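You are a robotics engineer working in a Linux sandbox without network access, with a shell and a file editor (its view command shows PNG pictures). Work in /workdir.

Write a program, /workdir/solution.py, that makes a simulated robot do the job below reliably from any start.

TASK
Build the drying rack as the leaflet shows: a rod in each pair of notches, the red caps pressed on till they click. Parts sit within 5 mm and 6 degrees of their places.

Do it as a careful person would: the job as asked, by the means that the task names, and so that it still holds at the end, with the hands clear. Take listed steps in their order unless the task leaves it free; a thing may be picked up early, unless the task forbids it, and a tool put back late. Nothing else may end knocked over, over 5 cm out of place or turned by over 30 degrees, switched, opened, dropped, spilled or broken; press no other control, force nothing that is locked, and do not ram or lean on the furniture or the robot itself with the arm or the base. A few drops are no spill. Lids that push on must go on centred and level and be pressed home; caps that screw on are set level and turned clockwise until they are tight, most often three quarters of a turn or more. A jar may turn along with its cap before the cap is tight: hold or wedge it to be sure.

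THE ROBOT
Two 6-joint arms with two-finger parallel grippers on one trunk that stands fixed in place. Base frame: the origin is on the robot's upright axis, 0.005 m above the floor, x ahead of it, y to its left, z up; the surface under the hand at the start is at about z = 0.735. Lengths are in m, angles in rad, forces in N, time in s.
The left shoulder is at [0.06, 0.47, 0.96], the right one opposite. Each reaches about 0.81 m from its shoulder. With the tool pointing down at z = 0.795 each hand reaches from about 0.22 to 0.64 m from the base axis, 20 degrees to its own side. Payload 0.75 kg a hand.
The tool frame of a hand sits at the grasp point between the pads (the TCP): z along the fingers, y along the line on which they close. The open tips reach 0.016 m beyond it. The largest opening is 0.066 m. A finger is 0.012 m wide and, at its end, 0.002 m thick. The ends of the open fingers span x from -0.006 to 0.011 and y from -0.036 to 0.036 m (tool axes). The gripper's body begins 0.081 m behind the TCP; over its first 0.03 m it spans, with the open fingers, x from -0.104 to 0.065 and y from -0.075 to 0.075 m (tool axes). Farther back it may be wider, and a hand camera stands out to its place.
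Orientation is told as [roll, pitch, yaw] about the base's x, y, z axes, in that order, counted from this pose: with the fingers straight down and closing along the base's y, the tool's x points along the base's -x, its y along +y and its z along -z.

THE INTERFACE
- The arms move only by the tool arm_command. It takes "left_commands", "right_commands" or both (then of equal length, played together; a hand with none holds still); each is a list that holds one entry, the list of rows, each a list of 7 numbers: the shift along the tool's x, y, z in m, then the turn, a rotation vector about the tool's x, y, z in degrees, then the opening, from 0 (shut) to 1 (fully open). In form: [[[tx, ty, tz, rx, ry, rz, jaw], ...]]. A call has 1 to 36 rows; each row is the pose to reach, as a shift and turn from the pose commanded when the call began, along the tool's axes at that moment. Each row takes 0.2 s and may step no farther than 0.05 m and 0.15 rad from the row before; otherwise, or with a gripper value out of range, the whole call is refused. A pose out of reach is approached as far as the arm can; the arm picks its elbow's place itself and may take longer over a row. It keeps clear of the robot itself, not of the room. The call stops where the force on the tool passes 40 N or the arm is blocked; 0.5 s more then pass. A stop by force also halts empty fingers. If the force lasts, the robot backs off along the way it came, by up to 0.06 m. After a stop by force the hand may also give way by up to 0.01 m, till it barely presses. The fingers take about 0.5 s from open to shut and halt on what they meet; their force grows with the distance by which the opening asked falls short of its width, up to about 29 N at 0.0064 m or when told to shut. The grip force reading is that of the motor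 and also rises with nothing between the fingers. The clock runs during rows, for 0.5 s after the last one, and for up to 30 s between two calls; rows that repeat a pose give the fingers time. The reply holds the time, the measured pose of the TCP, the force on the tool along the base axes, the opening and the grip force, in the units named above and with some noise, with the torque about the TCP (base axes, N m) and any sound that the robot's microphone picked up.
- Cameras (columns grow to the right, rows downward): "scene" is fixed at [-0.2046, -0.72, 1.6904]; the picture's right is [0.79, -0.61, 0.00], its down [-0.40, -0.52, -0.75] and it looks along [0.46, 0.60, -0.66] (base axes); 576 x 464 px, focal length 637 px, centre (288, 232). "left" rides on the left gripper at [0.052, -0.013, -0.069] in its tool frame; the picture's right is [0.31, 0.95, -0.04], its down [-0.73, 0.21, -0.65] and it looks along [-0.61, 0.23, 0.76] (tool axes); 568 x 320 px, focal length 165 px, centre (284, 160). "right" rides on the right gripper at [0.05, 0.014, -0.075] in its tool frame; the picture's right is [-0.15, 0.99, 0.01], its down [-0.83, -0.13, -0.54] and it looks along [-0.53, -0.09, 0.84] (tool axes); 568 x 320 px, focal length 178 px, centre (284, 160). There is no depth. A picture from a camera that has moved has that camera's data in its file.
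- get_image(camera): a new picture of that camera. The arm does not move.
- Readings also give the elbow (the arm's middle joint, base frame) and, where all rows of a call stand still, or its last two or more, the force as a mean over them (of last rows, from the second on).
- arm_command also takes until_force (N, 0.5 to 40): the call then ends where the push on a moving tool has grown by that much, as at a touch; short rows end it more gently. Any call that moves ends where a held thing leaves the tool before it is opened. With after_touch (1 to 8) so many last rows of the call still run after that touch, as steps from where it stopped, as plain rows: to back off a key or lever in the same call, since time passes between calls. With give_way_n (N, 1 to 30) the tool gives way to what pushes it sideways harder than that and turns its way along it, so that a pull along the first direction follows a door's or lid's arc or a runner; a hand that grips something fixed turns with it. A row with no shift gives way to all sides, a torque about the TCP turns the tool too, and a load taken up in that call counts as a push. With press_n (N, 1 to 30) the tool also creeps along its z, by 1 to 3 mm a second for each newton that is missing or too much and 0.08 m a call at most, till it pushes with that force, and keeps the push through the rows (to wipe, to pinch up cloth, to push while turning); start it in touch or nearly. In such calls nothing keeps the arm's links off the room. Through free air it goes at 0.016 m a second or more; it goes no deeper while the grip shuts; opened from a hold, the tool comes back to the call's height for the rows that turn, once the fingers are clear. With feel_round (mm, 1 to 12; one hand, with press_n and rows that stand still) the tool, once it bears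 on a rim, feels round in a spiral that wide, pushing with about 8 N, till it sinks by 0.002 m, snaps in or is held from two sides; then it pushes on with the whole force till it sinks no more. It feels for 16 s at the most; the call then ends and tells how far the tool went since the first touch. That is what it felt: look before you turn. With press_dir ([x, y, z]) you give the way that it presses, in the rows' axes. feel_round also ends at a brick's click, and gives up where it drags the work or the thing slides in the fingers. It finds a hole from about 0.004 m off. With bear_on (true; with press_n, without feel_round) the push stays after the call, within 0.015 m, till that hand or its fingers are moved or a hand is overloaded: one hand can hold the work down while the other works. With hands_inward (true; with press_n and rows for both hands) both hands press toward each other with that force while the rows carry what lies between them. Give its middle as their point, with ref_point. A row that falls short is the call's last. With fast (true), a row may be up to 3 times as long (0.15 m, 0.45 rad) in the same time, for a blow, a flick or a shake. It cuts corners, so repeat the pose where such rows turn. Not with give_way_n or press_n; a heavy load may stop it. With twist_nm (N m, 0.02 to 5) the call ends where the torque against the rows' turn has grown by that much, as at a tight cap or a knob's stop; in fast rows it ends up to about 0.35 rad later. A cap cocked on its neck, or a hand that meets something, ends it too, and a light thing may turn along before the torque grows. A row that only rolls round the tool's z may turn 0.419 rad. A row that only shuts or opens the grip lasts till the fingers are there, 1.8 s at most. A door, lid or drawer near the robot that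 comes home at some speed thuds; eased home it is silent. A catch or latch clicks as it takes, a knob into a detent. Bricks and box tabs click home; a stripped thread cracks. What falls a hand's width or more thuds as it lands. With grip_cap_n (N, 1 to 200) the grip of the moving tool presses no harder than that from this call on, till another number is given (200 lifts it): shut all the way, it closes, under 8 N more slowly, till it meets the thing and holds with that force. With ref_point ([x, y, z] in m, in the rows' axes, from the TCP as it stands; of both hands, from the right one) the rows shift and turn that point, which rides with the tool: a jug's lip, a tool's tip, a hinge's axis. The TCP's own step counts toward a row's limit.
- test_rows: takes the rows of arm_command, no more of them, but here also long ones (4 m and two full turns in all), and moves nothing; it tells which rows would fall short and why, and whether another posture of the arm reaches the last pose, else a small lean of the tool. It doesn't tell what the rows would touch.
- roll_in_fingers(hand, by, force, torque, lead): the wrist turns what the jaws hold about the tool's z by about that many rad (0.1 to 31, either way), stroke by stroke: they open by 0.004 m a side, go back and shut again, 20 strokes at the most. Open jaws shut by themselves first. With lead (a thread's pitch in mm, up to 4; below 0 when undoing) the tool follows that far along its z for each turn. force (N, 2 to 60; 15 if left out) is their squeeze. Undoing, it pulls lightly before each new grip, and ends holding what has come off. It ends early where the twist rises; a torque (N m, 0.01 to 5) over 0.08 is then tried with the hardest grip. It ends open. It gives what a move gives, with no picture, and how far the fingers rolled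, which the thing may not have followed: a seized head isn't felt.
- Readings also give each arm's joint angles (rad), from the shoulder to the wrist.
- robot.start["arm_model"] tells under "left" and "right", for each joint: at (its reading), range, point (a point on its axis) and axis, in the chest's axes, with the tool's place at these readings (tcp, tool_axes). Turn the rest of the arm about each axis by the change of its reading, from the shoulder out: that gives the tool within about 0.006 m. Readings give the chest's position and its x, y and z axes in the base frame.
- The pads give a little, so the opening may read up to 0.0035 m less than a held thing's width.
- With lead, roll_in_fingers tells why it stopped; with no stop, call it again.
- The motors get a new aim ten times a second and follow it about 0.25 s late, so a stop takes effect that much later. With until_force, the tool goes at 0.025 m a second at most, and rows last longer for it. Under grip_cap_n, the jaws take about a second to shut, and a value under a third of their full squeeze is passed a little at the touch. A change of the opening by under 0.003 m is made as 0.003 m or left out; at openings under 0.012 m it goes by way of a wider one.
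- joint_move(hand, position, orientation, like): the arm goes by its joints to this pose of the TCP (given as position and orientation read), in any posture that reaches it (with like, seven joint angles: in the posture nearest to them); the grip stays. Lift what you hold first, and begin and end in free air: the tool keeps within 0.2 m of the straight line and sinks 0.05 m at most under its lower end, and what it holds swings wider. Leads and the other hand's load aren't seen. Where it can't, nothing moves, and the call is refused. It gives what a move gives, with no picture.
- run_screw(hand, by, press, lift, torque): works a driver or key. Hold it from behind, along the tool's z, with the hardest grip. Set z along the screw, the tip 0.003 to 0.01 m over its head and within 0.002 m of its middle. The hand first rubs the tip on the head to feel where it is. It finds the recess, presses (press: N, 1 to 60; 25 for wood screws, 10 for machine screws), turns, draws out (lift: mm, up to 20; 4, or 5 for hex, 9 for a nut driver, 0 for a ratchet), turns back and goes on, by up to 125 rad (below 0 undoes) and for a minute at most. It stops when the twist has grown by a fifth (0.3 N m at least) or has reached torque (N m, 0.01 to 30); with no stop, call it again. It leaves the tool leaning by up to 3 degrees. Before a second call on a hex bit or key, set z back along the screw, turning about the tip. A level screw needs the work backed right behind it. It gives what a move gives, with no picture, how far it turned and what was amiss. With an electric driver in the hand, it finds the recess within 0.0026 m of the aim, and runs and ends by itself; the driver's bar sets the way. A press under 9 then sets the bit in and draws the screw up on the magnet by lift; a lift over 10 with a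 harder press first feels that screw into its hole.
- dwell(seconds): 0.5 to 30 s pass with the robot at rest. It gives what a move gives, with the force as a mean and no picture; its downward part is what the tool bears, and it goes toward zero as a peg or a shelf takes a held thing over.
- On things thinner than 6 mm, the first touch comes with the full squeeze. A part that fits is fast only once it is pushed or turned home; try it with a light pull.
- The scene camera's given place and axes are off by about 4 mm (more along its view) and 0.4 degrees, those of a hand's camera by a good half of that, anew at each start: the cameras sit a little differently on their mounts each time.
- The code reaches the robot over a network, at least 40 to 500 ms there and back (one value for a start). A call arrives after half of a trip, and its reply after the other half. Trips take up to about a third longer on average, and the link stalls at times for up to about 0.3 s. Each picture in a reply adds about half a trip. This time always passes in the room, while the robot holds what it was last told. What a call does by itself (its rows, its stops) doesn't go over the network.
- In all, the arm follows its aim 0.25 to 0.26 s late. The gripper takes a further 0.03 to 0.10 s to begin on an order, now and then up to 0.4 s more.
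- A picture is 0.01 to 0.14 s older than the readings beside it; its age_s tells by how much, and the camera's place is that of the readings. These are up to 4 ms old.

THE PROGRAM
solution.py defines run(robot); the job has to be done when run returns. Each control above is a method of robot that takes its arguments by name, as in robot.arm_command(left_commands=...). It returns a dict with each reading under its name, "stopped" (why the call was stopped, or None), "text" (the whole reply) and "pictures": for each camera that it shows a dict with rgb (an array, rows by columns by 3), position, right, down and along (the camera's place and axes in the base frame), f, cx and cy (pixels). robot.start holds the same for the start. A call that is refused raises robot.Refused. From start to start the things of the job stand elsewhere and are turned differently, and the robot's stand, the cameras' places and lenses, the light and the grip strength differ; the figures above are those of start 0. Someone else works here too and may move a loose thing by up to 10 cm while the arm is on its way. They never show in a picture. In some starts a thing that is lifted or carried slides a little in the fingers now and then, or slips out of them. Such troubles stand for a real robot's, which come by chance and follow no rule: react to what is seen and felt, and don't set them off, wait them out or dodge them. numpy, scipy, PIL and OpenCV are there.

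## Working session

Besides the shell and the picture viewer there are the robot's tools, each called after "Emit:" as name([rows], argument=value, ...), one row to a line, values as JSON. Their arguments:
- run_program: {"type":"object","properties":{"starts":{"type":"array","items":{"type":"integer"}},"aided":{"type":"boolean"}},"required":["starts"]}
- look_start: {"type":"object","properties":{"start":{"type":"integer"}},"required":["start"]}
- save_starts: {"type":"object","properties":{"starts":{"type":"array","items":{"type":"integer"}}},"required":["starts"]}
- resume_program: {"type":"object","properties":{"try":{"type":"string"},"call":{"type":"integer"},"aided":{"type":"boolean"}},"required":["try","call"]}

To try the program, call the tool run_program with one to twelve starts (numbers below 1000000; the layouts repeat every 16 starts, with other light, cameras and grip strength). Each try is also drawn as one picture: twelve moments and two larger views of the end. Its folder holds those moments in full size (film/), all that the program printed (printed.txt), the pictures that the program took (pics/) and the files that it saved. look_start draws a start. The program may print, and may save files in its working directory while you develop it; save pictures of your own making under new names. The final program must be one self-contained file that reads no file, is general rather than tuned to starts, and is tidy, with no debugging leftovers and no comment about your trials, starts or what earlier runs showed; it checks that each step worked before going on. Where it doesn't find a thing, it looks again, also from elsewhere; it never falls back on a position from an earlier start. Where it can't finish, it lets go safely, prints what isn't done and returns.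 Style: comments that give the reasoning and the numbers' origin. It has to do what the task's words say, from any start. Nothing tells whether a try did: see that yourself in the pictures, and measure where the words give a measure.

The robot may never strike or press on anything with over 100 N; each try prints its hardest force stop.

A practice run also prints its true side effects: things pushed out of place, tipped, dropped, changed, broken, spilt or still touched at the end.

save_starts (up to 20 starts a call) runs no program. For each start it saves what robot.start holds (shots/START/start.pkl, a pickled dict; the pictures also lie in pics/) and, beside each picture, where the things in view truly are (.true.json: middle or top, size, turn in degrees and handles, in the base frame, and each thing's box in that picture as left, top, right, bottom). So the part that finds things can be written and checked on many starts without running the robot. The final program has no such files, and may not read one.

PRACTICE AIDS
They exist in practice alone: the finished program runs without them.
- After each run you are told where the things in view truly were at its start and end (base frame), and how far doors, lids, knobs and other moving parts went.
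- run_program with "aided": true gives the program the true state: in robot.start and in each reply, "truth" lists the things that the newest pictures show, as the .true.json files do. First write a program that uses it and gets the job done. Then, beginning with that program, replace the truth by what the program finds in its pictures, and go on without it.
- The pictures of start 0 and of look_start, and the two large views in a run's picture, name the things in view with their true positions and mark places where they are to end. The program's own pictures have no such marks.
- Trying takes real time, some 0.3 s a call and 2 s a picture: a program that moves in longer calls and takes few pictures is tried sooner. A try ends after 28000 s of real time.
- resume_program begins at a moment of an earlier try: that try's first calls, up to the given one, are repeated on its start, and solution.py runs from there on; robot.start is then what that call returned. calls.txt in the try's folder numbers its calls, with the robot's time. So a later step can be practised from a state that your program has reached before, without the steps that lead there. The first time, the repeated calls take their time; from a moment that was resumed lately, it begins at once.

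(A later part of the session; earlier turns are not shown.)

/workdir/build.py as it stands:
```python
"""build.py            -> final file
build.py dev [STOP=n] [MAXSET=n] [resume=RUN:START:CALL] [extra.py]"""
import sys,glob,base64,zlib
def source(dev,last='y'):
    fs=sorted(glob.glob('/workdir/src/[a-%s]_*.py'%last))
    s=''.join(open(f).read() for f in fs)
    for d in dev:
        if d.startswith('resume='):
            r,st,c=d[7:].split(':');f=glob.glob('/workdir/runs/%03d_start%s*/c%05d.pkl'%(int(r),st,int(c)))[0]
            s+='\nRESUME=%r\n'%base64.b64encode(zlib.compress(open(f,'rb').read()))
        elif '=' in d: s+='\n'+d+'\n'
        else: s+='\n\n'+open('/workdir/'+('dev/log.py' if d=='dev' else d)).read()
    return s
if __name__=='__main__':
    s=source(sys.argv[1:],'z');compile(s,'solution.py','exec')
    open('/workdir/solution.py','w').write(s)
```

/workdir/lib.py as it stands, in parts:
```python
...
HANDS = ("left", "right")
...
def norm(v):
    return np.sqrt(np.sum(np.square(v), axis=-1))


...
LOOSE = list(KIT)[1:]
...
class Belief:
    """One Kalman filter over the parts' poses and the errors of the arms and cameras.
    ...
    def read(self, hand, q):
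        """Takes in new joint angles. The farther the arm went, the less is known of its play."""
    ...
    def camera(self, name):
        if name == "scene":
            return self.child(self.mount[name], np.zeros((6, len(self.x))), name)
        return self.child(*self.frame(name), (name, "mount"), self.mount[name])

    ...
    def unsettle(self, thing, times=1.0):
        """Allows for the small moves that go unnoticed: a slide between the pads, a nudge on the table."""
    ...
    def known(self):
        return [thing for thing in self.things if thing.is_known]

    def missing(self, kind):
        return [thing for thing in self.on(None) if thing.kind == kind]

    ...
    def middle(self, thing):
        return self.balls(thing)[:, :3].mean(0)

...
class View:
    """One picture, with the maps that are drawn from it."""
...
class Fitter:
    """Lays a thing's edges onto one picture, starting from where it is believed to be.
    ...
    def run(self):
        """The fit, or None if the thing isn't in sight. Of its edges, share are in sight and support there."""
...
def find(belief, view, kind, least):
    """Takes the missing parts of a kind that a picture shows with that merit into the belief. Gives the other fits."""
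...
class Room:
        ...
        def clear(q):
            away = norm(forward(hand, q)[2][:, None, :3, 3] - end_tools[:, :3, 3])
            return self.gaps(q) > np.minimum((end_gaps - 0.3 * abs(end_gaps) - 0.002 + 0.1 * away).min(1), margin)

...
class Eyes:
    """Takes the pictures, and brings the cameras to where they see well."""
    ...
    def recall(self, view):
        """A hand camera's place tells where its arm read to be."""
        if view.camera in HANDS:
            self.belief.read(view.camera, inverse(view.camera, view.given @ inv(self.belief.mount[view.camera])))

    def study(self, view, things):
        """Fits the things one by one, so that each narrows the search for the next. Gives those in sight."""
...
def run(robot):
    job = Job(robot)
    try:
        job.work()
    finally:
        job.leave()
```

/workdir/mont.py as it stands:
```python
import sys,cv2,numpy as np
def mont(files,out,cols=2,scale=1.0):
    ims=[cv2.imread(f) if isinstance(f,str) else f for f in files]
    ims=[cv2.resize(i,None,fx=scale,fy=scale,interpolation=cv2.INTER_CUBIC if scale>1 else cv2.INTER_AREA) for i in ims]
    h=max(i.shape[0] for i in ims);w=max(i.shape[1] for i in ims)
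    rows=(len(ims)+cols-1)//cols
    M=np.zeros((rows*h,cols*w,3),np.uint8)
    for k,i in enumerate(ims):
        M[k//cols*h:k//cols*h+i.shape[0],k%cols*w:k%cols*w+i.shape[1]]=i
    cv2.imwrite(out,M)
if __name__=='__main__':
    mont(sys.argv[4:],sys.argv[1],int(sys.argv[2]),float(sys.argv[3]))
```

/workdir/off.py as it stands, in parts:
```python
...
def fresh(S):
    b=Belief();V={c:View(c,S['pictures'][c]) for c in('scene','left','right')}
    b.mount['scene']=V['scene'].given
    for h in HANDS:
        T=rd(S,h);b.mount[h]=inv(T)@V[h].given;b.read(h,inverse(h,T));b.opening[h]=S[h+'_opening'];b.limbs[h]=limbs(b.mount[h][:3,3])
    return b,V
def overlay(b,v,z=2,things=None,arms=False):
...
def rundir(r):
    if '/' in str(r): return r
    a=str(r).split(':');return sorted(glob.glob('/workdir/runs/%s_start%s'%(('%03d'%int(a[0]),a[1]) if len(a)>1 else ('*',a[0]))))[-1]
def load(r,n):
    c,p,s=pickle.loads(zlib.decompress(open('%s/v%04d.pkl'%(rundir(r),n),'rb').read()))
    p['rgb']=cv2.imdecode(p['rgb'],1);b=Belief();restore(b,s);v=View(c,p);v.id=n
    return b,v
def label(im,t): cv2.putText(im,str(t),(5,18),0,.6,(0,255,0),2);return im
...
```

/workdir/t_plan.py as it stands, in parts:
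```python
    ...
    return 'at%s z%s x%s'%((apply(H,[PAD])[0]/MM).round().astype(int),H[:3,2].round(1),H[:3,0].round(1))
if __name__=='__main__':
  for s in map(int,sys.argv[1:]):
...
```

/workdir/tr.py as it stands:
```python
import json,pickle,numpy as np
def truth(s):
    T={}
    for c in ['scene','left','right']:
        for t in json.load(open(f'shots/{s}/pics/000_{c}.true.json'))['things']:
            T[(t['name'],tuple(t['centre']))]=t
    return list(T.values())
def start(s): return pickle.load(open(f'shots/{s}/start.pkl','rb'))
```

View /workdir/tmp/a.png

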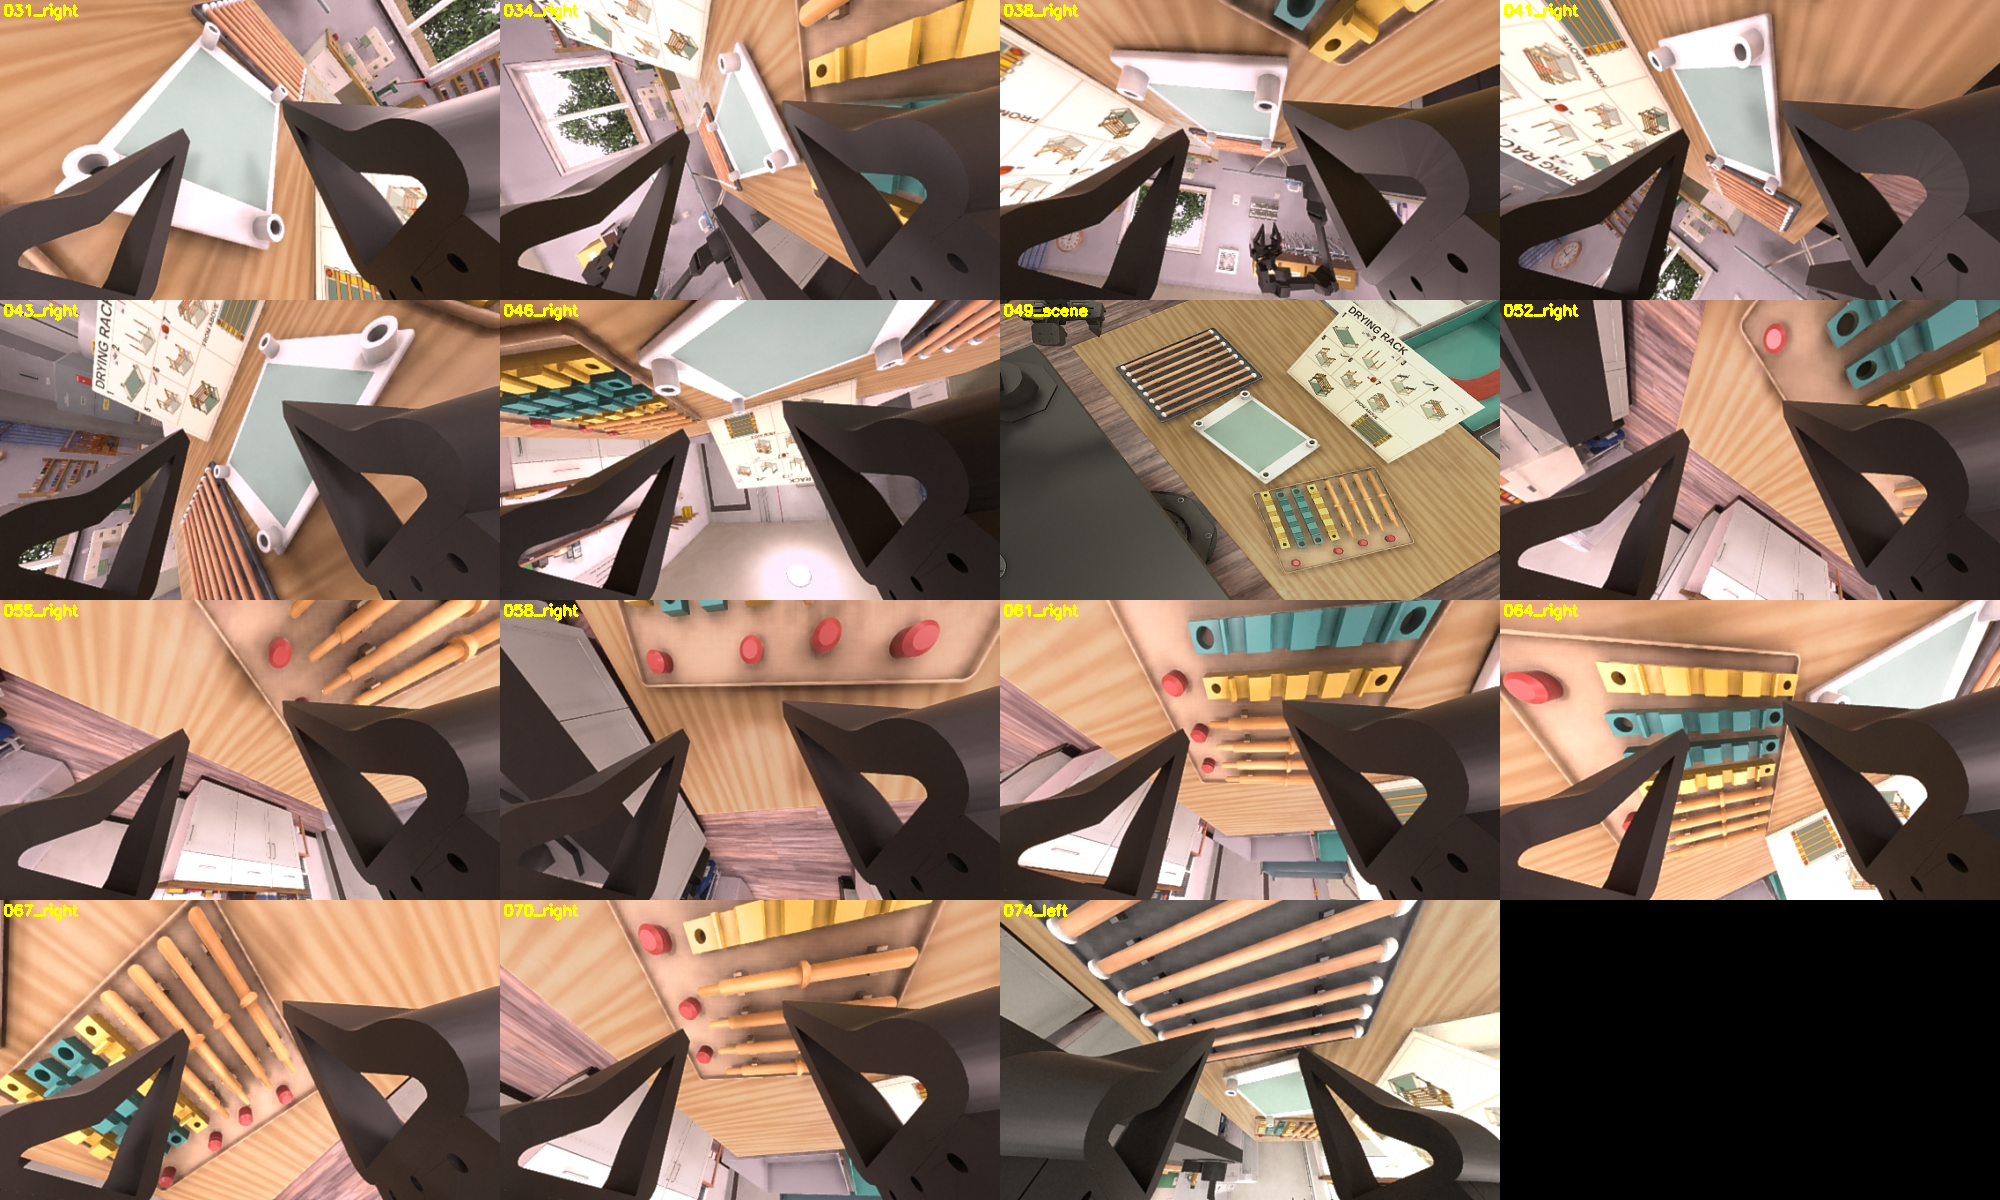

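```bash
cd /workdir && cat off.py; cat ov.py; cat src/d_belief.py; cat src/c_parts.py
```

```text
import build
open('/workdir/lib.py','w').write(build.source([]))
import lib
from lib import *
from mont import mont
from tr import truth,start
import pickle,time,sys,glob
np.set_printoptions(precision=2,suppress=True,linewidth=200)
def rd(r,h): return pose(r[h+'_position'],Rotation.from_euler('xyz',r[h+'_orientation']).as_matrix()@np.diag([-1.,1,-1]))
def fresh(S):
    b=Belief();V={c:View(c,S['pictures'][c]) for c in('scene','left','right')}
    b.mount['scene']=V['scene'].given
    for h in HANDS:
        T=rd(S,h);b.mount[h]=inv(T)@V[h].given;b.read(h,inverse(h,T));b.opening[h]=S[h+'_opening'];b.limbs[h]=limbs(b.mount[h][:3,3])
    return b,V
def overlay(b,v,z=2,things=None,arms=False):
    im=cv2.resize(v.rgb[:,:,::-1],None,fx=z,fy=z,interpolation=cv2.INTER_CUBIC)
    for t in things or b.known():
        f=Fitter(b,v,t)
        if f.choose_visible():
            for u in (f.samples()[0]+.5)*z-.5: cv2.circle(im,(int(round(u[0])),int(round(u[1]))),1 if z>3 else 0,(255,0,200),-1)
    if arms:
        C=b.camera(v.camera)[0]
        for h in HANDS:
            L=[shifted(T,b[h,'stand']) for T in forward(h,b.posture(h))]
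            for l in b.limbs[h]:
                if h==v.camera and not l.finger: continue
                P=apply(inv(C)@l.frame(L,b.opening[h]),l.skin);P=P[P[:,2]>.005]
                if len(P)>2: cv2.polylines(im,[cv2.convexHull(((v.project(P)+.5)*z).astype(np.int32))],True,(0,255,0))
    return im
import zlib
_src=open('/workdir/dev/log.py').read();exec(_src[_src.index('def state'):_src.index('class Spy')])
def rundir(r):
    if '/' in str(r): return r
    a=str(r).split(':');return sorted(glob.glob('/workdir/runs/%s_start%s'%(('%03d'%int(a[0]),a[1]) if len(a)>1 else ('*',a[0]))))[-1]
def load(r,n):
    c,p,s=pickle.loads(zlib.decompress(open('%s/v%04d.pkl'%(rundir(r),n),'rb').read()))
    p['rgb']=cv2.imdecode(p['rgb'],1);b=Belief();restore(b,s);v=View(c,p);v.id=n
    return b,v
def label(im,t): cv2.putText(im,str(t),(5,18),0,.6,(0,255,0),2);return im
def job(r,c=None):
    f=sorted(glob.glob(rundir(r)+'/c[0-9]*.pkl'));f=f[-1] if c is None else [x for x in f if int(x[-9:-4])<=c][-1]
    s=pickle.load(open(f,'rb'));j=Job.__new__(Job);b=j.belief=Belief();restore(b,s['b']);j.steps=rack(b);j.seats=sum(j.steps,[])
    for seat,(p,d,n) in zip(j.seats,s['seats']): seat.part,seat.checks=None if p is None else b.things[p],d
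    j.grips={k:Grips(b,k) for k in list(KIT)[1:]}
    return j,b
"""ov.py RUN:START cols zoom ids... : overlays of belief before each picture (suffix f: after a fit)"""
from off import *
ims=[]
for a in sys.argv[4:]:
    b,v=load(sys.argv[1],int(a.rstrip('fr')))
    if a[-1]=='f':
        for t in b.known():
            f=Fitter(b,v,t).run()
            if f and f.support>.42: b.learn(*f.update)
    z=float(sys.argv[3])
    im=cv2.resize(v.rgb[:,:,::-1],None,fx=z,fy=z,interpolation=cv2.INTER_CUBIC) if a[-1]=='r' else overlay(b,v,z)
    ims.append(label(im if v.camera=='scene' else im[:int(240*z)],a+v.camera))
mont(ims,'tmp/a.png',int(sys.argv[2]))


# ---------------------------------------------------------------- what is known, and how well

def spread(shift_mm, turn_deg):
    """Six standard deviations from one or three of each sort."""
    return np.r_[np.ones(3) * shift_mm * MM, np.ones(3) * turn_deg * DEG]


def both(R):
    """Turns a shift and a rotation vector alike."""
    return np.kron(np.eye(2), R)


def carried(J, lever):
    """How a point moves that rides, at the end of the lever, on a frame that moves by J."""
    return np.r_[J[:3] + np.cross(J[3:].T, lever).T, J[3:]]


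class Thing:
    """A part of the kit. Its pose is told in its parent's frame: the table's, a hand's or the base's."""

    def __init__(self, kind):
        self.kind, self.parent, self.local = kind, None, None
        self.snags = []     # tool poses in which the fingers met something else on their way to it
        self.origin = None  # the berth that it was taken from
        self.rims = None    # points on the tray's rim beside it, if that was looked for

    @property
    def shape(self):
        return SHAPES[self.kind]

    @property
    def is_known(self):
        return self.parent.is_known if isinstance(self.parent, Thing) else self.parent is not None


class Belief:
    """One Kalman filter over the parts' poses and the errors of the arms and cameras.

    The readings are off by degrees, the fits have some 0.4 mm of play. But nearly all of the error
    stays the same through a run (joint zeros, sag, mounts), so every picture helps to take it out.
    """

    PLAY = spread(0.6, 0.18)  # what is left after that, and changes with the posture

    def __init__(self):
        self.things = [Thing(kind) for kind, count in KIT.items() for _ in range(count)]
        self.base = self.things[0]
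        # The spreads are those that the task tells for sizes, stand, cameras and readings.
        prior = {"scale": [0.04], "table": [0.008], "scene": spread((4, 4, 8), 0.4)}
        for hand in HANDS:
            prior[hand, "zero"] = np.array([1.3, 1.3, 1.5, 2, 2, 2]) * DEG
            prior[hand, "sag"] = np.array([0, 1, 1.5, 3, 3, 0]) * DEG  # per metre of lever
            prior[hand, "stand"] = np.full(3, 3.5 * MM)
            prior[hand, "mount"] = spread(2.5, 0.3)
            prior[hand, "play"] = self.PLAY
        prior.update({thing: np.zeros(6) for thing in self.things})
        ends = np.cumsum([len(v) for v in prior.values()])
        self.slot = {name: slice(end - len(v), end) for (name, v), end in zip(prior.items(), ends)}
        self.prior = np.concatenate(list(prior.values()))
        self.x, self.P = np.zeros(ends[-1]), np.diag(self.prior ** 2)
        self.reading = {}  # each arm's joint angles
        self.opening = {}  # of each hand
        self.mount = {}    # each camera's given pose: on its tool, or in the room
        self.limbs = {}
        self.bound_for = {hand: [] for hand in HANDS}  # postures that the other arm has to leave room for
        self.leaflet = np.zeros((0, 18, 4))

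    def __getitem__(self, name):
        return self.x[self.slot[name]]

    @property
    def scale(self):
        return np.exp(self["scale"][0])

    @property
    def table(self):
        return 0.738 + self["table"][0]

    def sag(self, hand, q):
        """True less read joint angles, near this posture."""
        return self[hand, "zero"] + self[hand, "sag"] * jacobian(hand, q)[2]

    def posture(self, hand):
        return self.reading[hand] + self.sag(hand, self.reading[hand])

    def reading_for(self, hand, T):
        """What the joints will read when the tool truly is at T."""
        q = inverse(hand, shifted(T @ inv(nudge(self[hand, "play"])), -self[hand, "stand"]))
        return q - self.sag(hand, q - self[hand, "zero"])

    def read(self, hand, q):
        """Takes in new joint angles. The farther the arm went, the less is known of its play."""
        keep = np.exp(-norm(q - self.reading.get(hand, q)) / 0.4)
        s = self.slot[hand, "play"]
        self.x[s] *= keep
        self.P[s] *= keep
        self.P[:, s] *= keep
        self.P[s, s] += np.diag((1 - keep ** 2) * self.PLAY ** 2)
        self.reading[hand] = q

    def frame(self, what):
        """The pose of the table, a tool or a thing, and how it shifts and turns with the state."""
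        J = np.zeros((6, len(self.x)))
        if what == "table":
            J[2, self.slot["table"]] = 1
            return pose(self.table * EZ), J
        if what in HANDS:
            q = self.posture(what)
            joints = jacobian(what, q)
            J[:, self.slot[what, "zero"]], J[:, self.slot[what, "sag"]] = joints, joints * joints[2]
            J[:3, self.slot[what, "stand"]] = np.eye(3)
            return self.child(shifted(forward(what, q)[2], self[what, "stand"]), J, (what, "play"))
        return self.child(*self.frame(what.parent), what, what.local)

    def child(self, T, J, name, local=np.eye(4)):
        C = T @ local @ nudge(self[name])
        J = carried(J, C[:3, 3] - T[:3, 3])
        J[:, self.slot[name]] = both(C[:3, :3])
        return C, J

    def camera(self, name):
        if name == "scene":
            return self.child(self.mount[name], np.zeros((6, len(self.x))), name)
        return self.child(*self.frame(name), (name, "mount"), self.mount[name])

    def where(self, what):
        return self.frame(what)[0]

    def relative(self, camera, thing):
        """A thing's pose before a camera, and how that (in its own axes) and its size go with the state."""
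        (C, Jc), (T, J) = self.camera(camera), self.frame(thing)
        G = both(T[:3, :3].T) @ (J - carried(Jc, T[:3, 3] - C[:3, 3]))
        return inv(C) @ T, np.r_[G, np.eye(1, len(self.x), self.slot["scale"].start)]

    def learn(self, G, S, information, pull):
        """The Kalman update, from the normal equations of a fit whose unknowns had the covariance S."""
        PG = self.P @ G.T
        gain = PG @ inv(np.eye(len(G)) + information @ S)
        self.x = self.x + gain @ pull
        self.P = self.P - gain @ information @ PG.T
        self.P = (self.P + self.P.T) / 2
        for thing in self.known():
            thing.local = thing.local @ nudge(self[thing])
            self.x[self.slot[thing]] = 0

    def put(self, thing, parent, T, sigma, frame=None):
        """Starts afresh with a thing: it is at T, give or take sigma, and goes with the parent."""
        s = self.slot[thing]
        self.P[s] = self.P[:, s] = 0
        thing.parent, thing.local = parent, inv(self.where(parent)) @ T
        self.doubt(thing, sigma, frame)

    def doubt(self, thing, sigma, frame=None):
        """The thing may have moved by sigma along and about a frame's axes; without one, about its own middle."""
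        T, frame = self.where(thing), pose(self.middle(thing)) if frame is None else frame
        A = both(T[:3, :3].T) @ carried(both(frame[:3, :3]) * sigma, T[:3, 3] - frame[:3, 3])
        A[5] *= not thing.shape.is_round  # a spin that can't be seen is left alone
        self.P[self.slot[thing], self.slot[thing]] += A @ A.T

    def unsettle(self, thing, times=1.0):
        """Allows for the small moves that go unnoticed: a slide between the pads, a nudge on the table."""
        if thing.parent in HANDS:
            self.doubt(thing, times * spread((3, 0.3, 2), (0.3, 3, 0.3)), self.where(thing.parent))
        elif thing is self.base:
            self.doubt(thing, times * spread((2, 2, 0), (0, 0, 0.5)))
        else:
            self.doubt(thing, times * spread((1.5, 1.5, 1), 0.8))

    def loosen(self, hand):
        """Under a changed load the slack in an arm's gears falls differently."""
        s = self.slot[hand, "play"]
        self.P[s, s] += np.diag(spread(1.5, 0.4) ** 2)

    def uncertainty(self, a, b, point):
        """Covariance of the offset between two things, where they meet."""
        Ja, Jb = (carried(J, point - T[:3, 3])[:3] for T, J in (self.frame(a), self.frame(b)))
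        return (Ja - Jb) @ self.P @ (Ja - Jb).T

    def known(self):
        return [thing for thing in self.things if thing.is_known]

    def missing(self, kind):
        return [thing for thing in self.on(None) if thing.kind == kind]

    def on(self, parent):
        return [thing for thing in self.things if thing.parent == parent]

    def balls(self, thing, T=None):
        balls = thing.shape.balls * self.scale
        return np.c_[apply(self.where(thing) if T is None else T, balls[:, :3]), balls[:, 3]]

    def middle(self, thing):
        return self.balls(thing)[:, :3].mean(0)

    def berth(self, thing, T=None):
        """A level frame at the middle of a lying part, with x along it."""
        T = self.where(thing) if T is None else T
        return pose(self.balls(thing, T)[:, :3].mean(0), axes_along(EZ, T[:3, 2 * thing.shape.is_round] + 1e-3 * EX))

    def landmarks(self, thing, T=None):
        """Some points along the top of a thing, for a camera to aim at."""
        balls = self.balls(thing, T)
        balls = balls[np.linspace(0, len(balls) - 1, 12).astype(int)]
        return balls[:, :3] + balls[:, 3:] * EZ

    def arm_solids(self, hand, grow, q=None, camera=True):
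        links = forward(hand, self.posture(hand) if q is None else q)
        links = [shifted(T, self[hand, "stand"]) for T in links]
        return [placed(limb.solid[None], limb.frame(links, self.opening[hand]), 1, grow * (1 if limb.finger else 3))
                for limb in self.limbs[hand][:None if camera else -1]]

    def arm_balls(self, hand, q=None, opening=None):
        links = forward(hand, self.posture(hand) if q is None else q)
        return np.concatenate([np.c_[apply(limb.frame(links, opening or self.opening[hand]), limb.skin)
                                     + self[hand, "stand"], np.full(len(limb.skin), 0.002 if limb.finger else 0.01)]
                               for limb in self.limbs[hand]])

    def solids(self, things):
        return np.concatenate([TRUNK[:0]] + [placed(thing.shape.solids, self.where(thing), self.scale, -0.3 * MM)
                                             for thing in things])

    def screens(self, camera, but=(), q=None):
        """All that can hide something from a camera. The arms are grown a little, to keep off their outlines."""
        solids = [self.solids(thing for thing in self.known() if thing not in but)]
        for hand in HANDS:
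            solids += self.arm_solids(hand, MM, q, False) if hand == camera else self.arm_solids(hand, 2 * MM)
        return np.concatenate([*solids, TRUNK])


# ---------------------------------------------------------------- the kit

# Sizes in mm of the kit at scale 1, measured by fitting these models to close pictures from many sides.
# All parts share one scale, which is estimated anew in each run.
SOCKET_X, SOCKET_Y, SOCKET_TOP, SOCKET_FLOOR, MAT_TOP = 125, 82, 45, 17, 17
COLLAR, SHOULDER_HEIGHT, POST_LENGTH, CAP_HEIGHT = 90, 170, 196, 20
BAR, TOOTH, NOTCHES = 14, 22, (-54, -18, 18, 54)
TRAY_FLOOR, TRAY_RIM = 0.005, 0.014  # in m above the table
# Hue in degrees and how far it may stray under a colour cast, least and most saturation, least brightness.
PAINTS = {"wood": (32, 23, 0.14, 2, 0.1), "yellow": (48, 20, 0.28, 2, 0.1), "teal": (167, 48, 0.17, 2, 0.07),
          "red": (5, 22, 0.38, 2, 0.04), "mint": (155, 85, -1, 0.42, 0.2), "white": (0, 200, -1, 0.35, 0.3)}


class Shape:
    """A part's edges (to fit pictures), solids (to hide what is behind) and balls (to keep clear of)."""

    def __init__(self, paint, length, width, lying, is_round=False):
        self.paint, self.length, self.width, self.is_round = paint, length * MM, width * MM, is_round
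        # Its poses at rest, long side along x, about a point 20 mm above the table: as laid out, and after a tumble.
        self.lying, self.tumbled = list(lying), []
        self.edges, self.solids, self.balls = np.zeros((0, 7)), np.zeros((0, 18, 4)), np.zeros((0, 4))
        self.paints, self.telling = np.zeros(0, int), np.zeros(0)

    def mark(self, paint=None, telling=1):
        """Notes the paint beside the edges drawn last, and how much they do to tell the part from others."""
        count = len(self.edges) - len(self.paints)
        self.paints = np.r_[self.paints, [list(PAINTS).index(paint or self.paint)] * count]
        self.telling = np.r_[self.telling, [telling] * count]
        return self

    def line(self, a, b, flank=0):
        """Edge samples some 2.5 mm apart: place, step along the edge, and the radius if it is a tube's flank."""
        a, b = np.array(a, float), np.array(b, float)
        n = int(np.clip(norm(b - a) / 2.5, 2, 60))
        rows = [[*(a + t * (b - a)), *((b - a) / n), flank] for t in (np.arange(n) + 0.5) / n]
        self.edges = np.r_[self.edges, np.array(rows) * MM]

    def ring(self, z, r, x=0, y=0):
        n = int(8 + 2 * r)
        step = 2 * np.pi * r / n
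        rows = [[x + r * c, y + r * s, z, -s * step, c * step, 0, 0] for c, s in circle(n)]
        self.edges = np.r_[self.edges, np.array(rows) * MM]

    def tube(self, z0, z1, r, x=0, y=0):
        for side in (-1, 1):
            self.line((x, y, z0), (x, y, z1), side * r)
        self.fill(solid([(MM * (x + r * c), MM * (y + r * s), MM * z) for c, s in circle(12) for z in (z0, z1)]))

    def cone(self, *rims):
        """Between two rims, each given by height and radius."""
        for z, r in rims:
            self.ring(z, r)
        self.fill(solid([(MM * r * c, MM * r * s, MM * z) for c, s in circle(12) for z, r in rims]))

    def fill(self, body):
        self.solids = np.r_[self.solids, body[None]]

    def chain(self, a, b, r):
        n = int(norm(np.subtract(a, b)) / 9 + 1.9)
        self.balls = np.r_[self.balls, np.linspace((*a, r), (*b, r), n) * MM]

    def outline(self, eye):
        """The edge samples as seen from the eye, and for the flanks the direction outward."""
        points, r = self.edges[:, :3].copy(), self.edges[:, 6:]
        toward = (eye - points) * (1, 1, 0)
        sine = np.minimum(abs(r) / norm(toward)[:, None], 1)
        outward = sine * unit(toward) + np.sign(r) * np.sqrt(1 - sine ** 2) * np.cross(EZ, unit(toward))
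        return points + abs(r) * outward, outward


def circle(n):
    angles = np.arange(n) * 2 * np.pi / n
    return np.c_[np.cos(angles), np.sin(angles)]


def base_shape():
    s = Shape("mint", 176, 210, [pose(-MAT_TOP * MM * EZ, rot(90 * DEG * EZ))])  # it is looked for by its mat
    s.fill(box((-0.145, -0.1, 0), (0.145, 0.1, 0.016)))
    for i in (-1, 1):
        s.line((-105, 88 * i, MAT_TOP), (105, 88 * i, MAT_TOP))
        s.line((105 * i, -88, MAT_TOP), (105 * i, 88, MAT_TOP))
        for z in (0.5, 15.5):
            s.line((-139, 100 * i, z), (139, 100 * i, z))
            s.line((145 * i, -94, z), (145 * i, 94, z))
        for y in (-SOCKET_Y, SOCKET_Y):
            x = i * SOCKET_X
            s.tube(16, SOCKET_TOP, 13, x, y)
            s.ring(SOCKET_TOP, 13, x, y)
            s.ring(SOCKET_TOP, 6.7, x, y)
            s.chain((x, y, 28), (x, y, 36), 14)
    return s.mark("white")


def rail_shape(paint, hole):
    s = Shape(paint, 188, 22, [pose(np.array([x, 0, -16]) * MM) for x in (0, -36, 36)])  # one tooth looks like the next
    s.tumbled = list(pose(-5 * MM * EZ, turns(EX, np.array([90, 180, 270]) * DEG)) @ pose(-11 * MM * EZ))
    flanks = [(-66.9, -65.4)] + [(x + i * 6.8, x + i * 8.3) for x in NOTCHES for i in (-1, 1)] + [(66.9, 65.4)]
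    profile = [(-94, 0), (-94, BAR)]
    for (foot0, top0), (foot1, top1) in zip(flanks[::2], flanks[1::2]):
        profile += [(foot0, BAR), (top0, TOOTH), (top1, TOOTH), (foot1, BAR)]
        s.fill(box((top0 * MM, -0.011, 0), (top1 * MM, 0.011, TOOTH * MM)))
    profile += [(94, BAR), (94, 0), (-94, 0)]
    s.fill(box((-0.094, -0.011, 0), (0.094, 0.011, BAR * MM)))
    for (x0, z0), (x1, z1) in zip(profile, profile[1:]):
        s.line((x1, -11, z1), (x1, 11, z1))
        s.mark(telling=1 + (abs(x1) == 94))
        for y in (-11, 11):
            s.line((x0, y, z0), (x1, y, z1))
        s.mark()
    for i in (-1, 1):
        s.ring(BAR, hole, i * SOCKET_Y)
        s.chain((-88, 4.5 * i, 7), (88, 4.5 * i, 7), 7)
        s.chain((-62, 7 * i, 18), (62, 7 * i, 18), 4.5)
    return s.mark(telling=2)


def post_shape():
    s = Shape("wood", 190, 14, pose(R=turns(EY, [-90 * DEG, 90 * DEG])) @ pose(-95 * MM * EZ), True)
    s.tube(1.6, COLLAR - 4, 7)
    s.tube(COLLAR, SHOULDER_HEIGHT - 1.3, 7)
    s.mark()  # long flanks are found in any wood grain, too: the ends and the collar are what tells
    s.cone((0, 5.4), (1.6, 7))
    s.tube(COLLAR - 4, COLLAR, 11)
    s.ring(COLLAR - 4, 11)
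    s.ring(COLLAR, 11)
    s.cone((SHOULDER_HEIGHT - 1.3, 7), (SHOULDER_HEIGHT, 5.7))
    s.cone((POST_LENGTH - 2.2, 4.5), (POST_LENGTH, 2.5))
    s.mark(telling=2.5)
    s.tube(SHOULDER_HEIGHT, POST_LENGTH - 2.2, 4.5)
    s.chain((0, 0, 5), (0, 0, 165), 7.5)
    for x, y in 8.5 * circle(8)[:4]:
        s.chain((x, y, 87.5), (-x, -y, 87.5), 3)
    s.chain((0, 0, 176), (0, 0, 192), 5)
    return s.mark(telling=8)  # only the pin shows which way round it lies


def rod_shape():
    s = Shape("wood", 284, 12, [pose(R=rot(90 * DEG * EY))], True)
    s.tube(-138, 138, 6)
    s.mark()
    s.chain((0, 0, -135), (0, 0, 135), 6.5)
    for i in (-1, 1):
        s.ring(138 * i, 6)
        s.ring(138 * i, 9)
        s.tube(138 * i, 146 * i, 9)
        s.cone((146 * i, 9), (150 * i, 5))
        s.chain((0, 0, 143 * i), (0, 0, 143 * i), 9)
    return s.mark("white", 4)


def cap_shape():
    s = Shape("red", 20, 22, [pose(-13 * MM * EZ)], True)
    s.tumbled = list(pose(-4 * MM * EZ, axes_along(np.c_[circle(8), np.zeros(8)], EZ)) @ pose(-9 * MM * EZ))
    s.tumbled.append(pose(7 * MM * EZ, rot(np.pi * EX)))
    s.ring(0, 4.7)
    s.ring(0.3, 11)
    s.tube(0, 15.5, 11)
    s.cone((15.5, 11), (CAP_HEIGHT, 7))
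    s.chain((0, 0, 9), (0, 0, 9), 12)
    return s.mark()


SHAPES = {"base": base_shape(), "post": post_shape(), "rod": rod_shape(), "cap": cap_shape(),
          "teal rail": rail_shape("teal", 7.3), "yellow rail": rail_shape("yellow", 4.8)}
KIT = {"base": 1, "teal rail": 2, "yellow rail": 2, "cap": 4, "rod": 8, "post": 4}
LOOSE = list(KIT)[1:]
```

```bash
cd /workdir && cat > t_surv.py <<'E'
"""t_surv.py RUN:START last_pic [seed]: offline replay of the survey from the saved pictures"""
from off import *
import json
def pics(r):
    d=rundir(r);fs=sorted((int(f.split('/')[-1].split('_')[0]),f) for f in glob.glob(d+'/pics/*.png'))
    return fs
def view(n,f):
    p=json.load(open(f[:-4]+'.json'));p['rgb']=cv2.imread(f)[:,:,::-1].copy();v=View(f.split('_')[-1][:-4],p);v.id=n;return v
def replay(r,last,show=True):
    fs=pics(r);b=Belief();e=Eyes.__new__(Eyes);e.belief=b
    st=int(r.split(':')[1])
    S=pickle.load(open('shots/%d/start.pkl'%st,'rb'))
    b,V=fresh(S);e.belief=b
    sc=[n for n,f in fs if 'scene' in f and n>3]
    vs=[view(n,f) for n,f in fs if sc[0]<=n<=sc[1]]
    hv=[v for v in vs if v.camera!='scene']
    for h in HANDS: b.read(h,np.array([1.5 if h=='right' else -1.5,-0.9,2.5,0,1.5,0])*[-1,1,1,1,1,1])
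    away=dict(b.reading)
    find(b,vs[0],'base',1)
    for k in range(2):
        for v in vs:
            for h in HANDS: b.read(h,away[h])
            e.recall(v);e.study(v,[b.base]);v.maps.clear()
        if not k: b.P=np.diag(b.prior**2);b.unsettle(b.base,4)
    ims=[]
    for n,f in fs:
        if sc[1]<n<=last and 'scene' not in f:
            v=view(n,f)
            for h in HANDS: b.read(h,away[h])
            e.recall(v);e.study(v,b.known())
            for kind in LOOSE:
                old=b.known();find(b,v,kind,1.2 if 'rail' in kind else 1.1)
                for t in b.known():
                    if t not in old:
                        ft=Fitter(b,v,t).run();C=b.camera(v.camera)[0]
                        print(n,kind,b.middle(t).round(3).tolist(),'sup %.2f weak %.2f len %d share %.2f dist %.2f'%(*ft[:4],norm(C[:3,3]-b.middle(t))) if ft else None)
            if show: ims.append(label(overlay(b,v,1.15),n))
            if not any(b.missing(k) for k in LOOSE): break
    if show: mont(ims,'tmp/a.png',3)
    return b
if __name__=='__main__':
    if len(sys.argv)>3: lib.DICE=np.random.default_rng(int(sys.argv[3]))
    replay(sys.argv[1],int(sys.argv[2]))
E
ls shots
```

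```text
0
1
10
1003
11
12
13
14
15
16
17
18
19
2
29
3
33
35
37
4
45
5
6
7
8
9
```

Emit:
save_starts(starts=[129,131,132,135,137,138,139,143])

```text
shots/129: start.pkl, pics/000_scene.true.json, pics/000_right.true.json, pics/000_left.true.json
shots/131: start.pkl, pics/000_scene.true.json, pics/000_right.true.json, pics/000_left.true.json
shots/132: start.pkl, pics/000_scene.true.json, pics/000_right.true.json, pics/000_left.true.json
shots/135: start.pkl, pics/000_scene.true.json, pics/000_right.true.json, pics/000_left.true.json
shots/137: start.pkl, pics/000_scene.true.json, pics/000_right.true.json, pics/000_left.true.json
shots/138: start.pkl, pics/000_scene.true.json, pics/000_right.true.json, pics/000_left.true.json
shots/139: start.pkl, pics/000_scene.true.json, pics/000_right.true.json, pics/000_left.true.json
shots/143: start.pkl, pics/000_scene.true.json, pics/000_right.true.json, pics/000_left.true.json
```

```bash
cd /workdir && export OMP_NUM_THREADS=1; time python t_surv.py 21:137 76
```

```text
52 cap [0.351, -0.336, 0.746] sup 0.98 weak 0.98 len 193 share 1.00 dist 0.17
55 cap [0.516, -0.367, 0.748] sup 0.84 weak 0.84 len 202 share 1.00 dist 0.16
58 cap [0.577, -0.391, 0.749] sup 0.89 weak 0.89 len 307 share 1.00 dist 0.18
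58 cap [0.454, -0.357, 0.748] sup 0.87 weak 0.87 len 194 share 1.00 dist 0.16
61 teal rail [0.454, -0.23, 0.751] sup 0.84 weak 0.83 len 1585 share 0.93 dist 0.15
61 yellow rail [0.491, -0.24, 0.751] sup 0.82 weak 0.78 len 1129 share 0.90 dist 0.16
64 teal rail [0.414, -0.22, 0.75] sup 0.69 weak 0.61 len 1075 share 0.93 dist 0.16
64 yellow rail [0.382, -0.201, 0.75] sup 0.86 weak 0.83 len 1281 share 1.00 dist 0.16
64 rod [0.747, -0.327, 0.751] sup 0.71 weak 0.47 len 257 share 0.46 dist 0.43
64 rod [0.709, -0.328, 0.752] sup 0.69 weak 0.53 len 253 share 0.48 dist 0.40
67 post [0.635, -0.279, 0.756] sup 0.79 weak 0.58 len 538 share 1.00 dist 0.16
67 post [0.6, -0.269, 0.755] sup 0.80 weak 0.55 len 518 share 1.00 dist 0.16
67 post [0.565, -0.26, 0.755] sup 0.77 weak 0.51 len 465 share 0.89 dist 0.17
70 post [0.53, -0.251, 0.754] sup 0.86 weak 0.73 len 658 share 1.00 dist 0.15
74 rod [0.468, 0.372, 0.754] sup 0.81 weak 0.67 len 701 share 0.74 dist 0.15
74 rod [0.467, 0.341, 0.754] sup 0.72 weak 0.57 len 744 share 1.00 dist 0.16
74 rod [0.473, 0.247, 0.751] sup 0.74 weak 0.51 len 404 share 0.57 dist 0.22
74 rod [0.474, 0.308, 0.749] sup 0.69 weak 0.49 len 554 share 0.76 dist 0.18
74 rod [0.466, 0.402, 0.754] sup 0.86 weak 0.77 len 459 share 0.50 dist 0.15
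74 rod [0.477, 0.273, 0.745] sup 0.79 weak 0.62 len 424 share 0.57 dist 0.21
real	0m30.780s
user	0m30.076s
sys	0m0.412s
```

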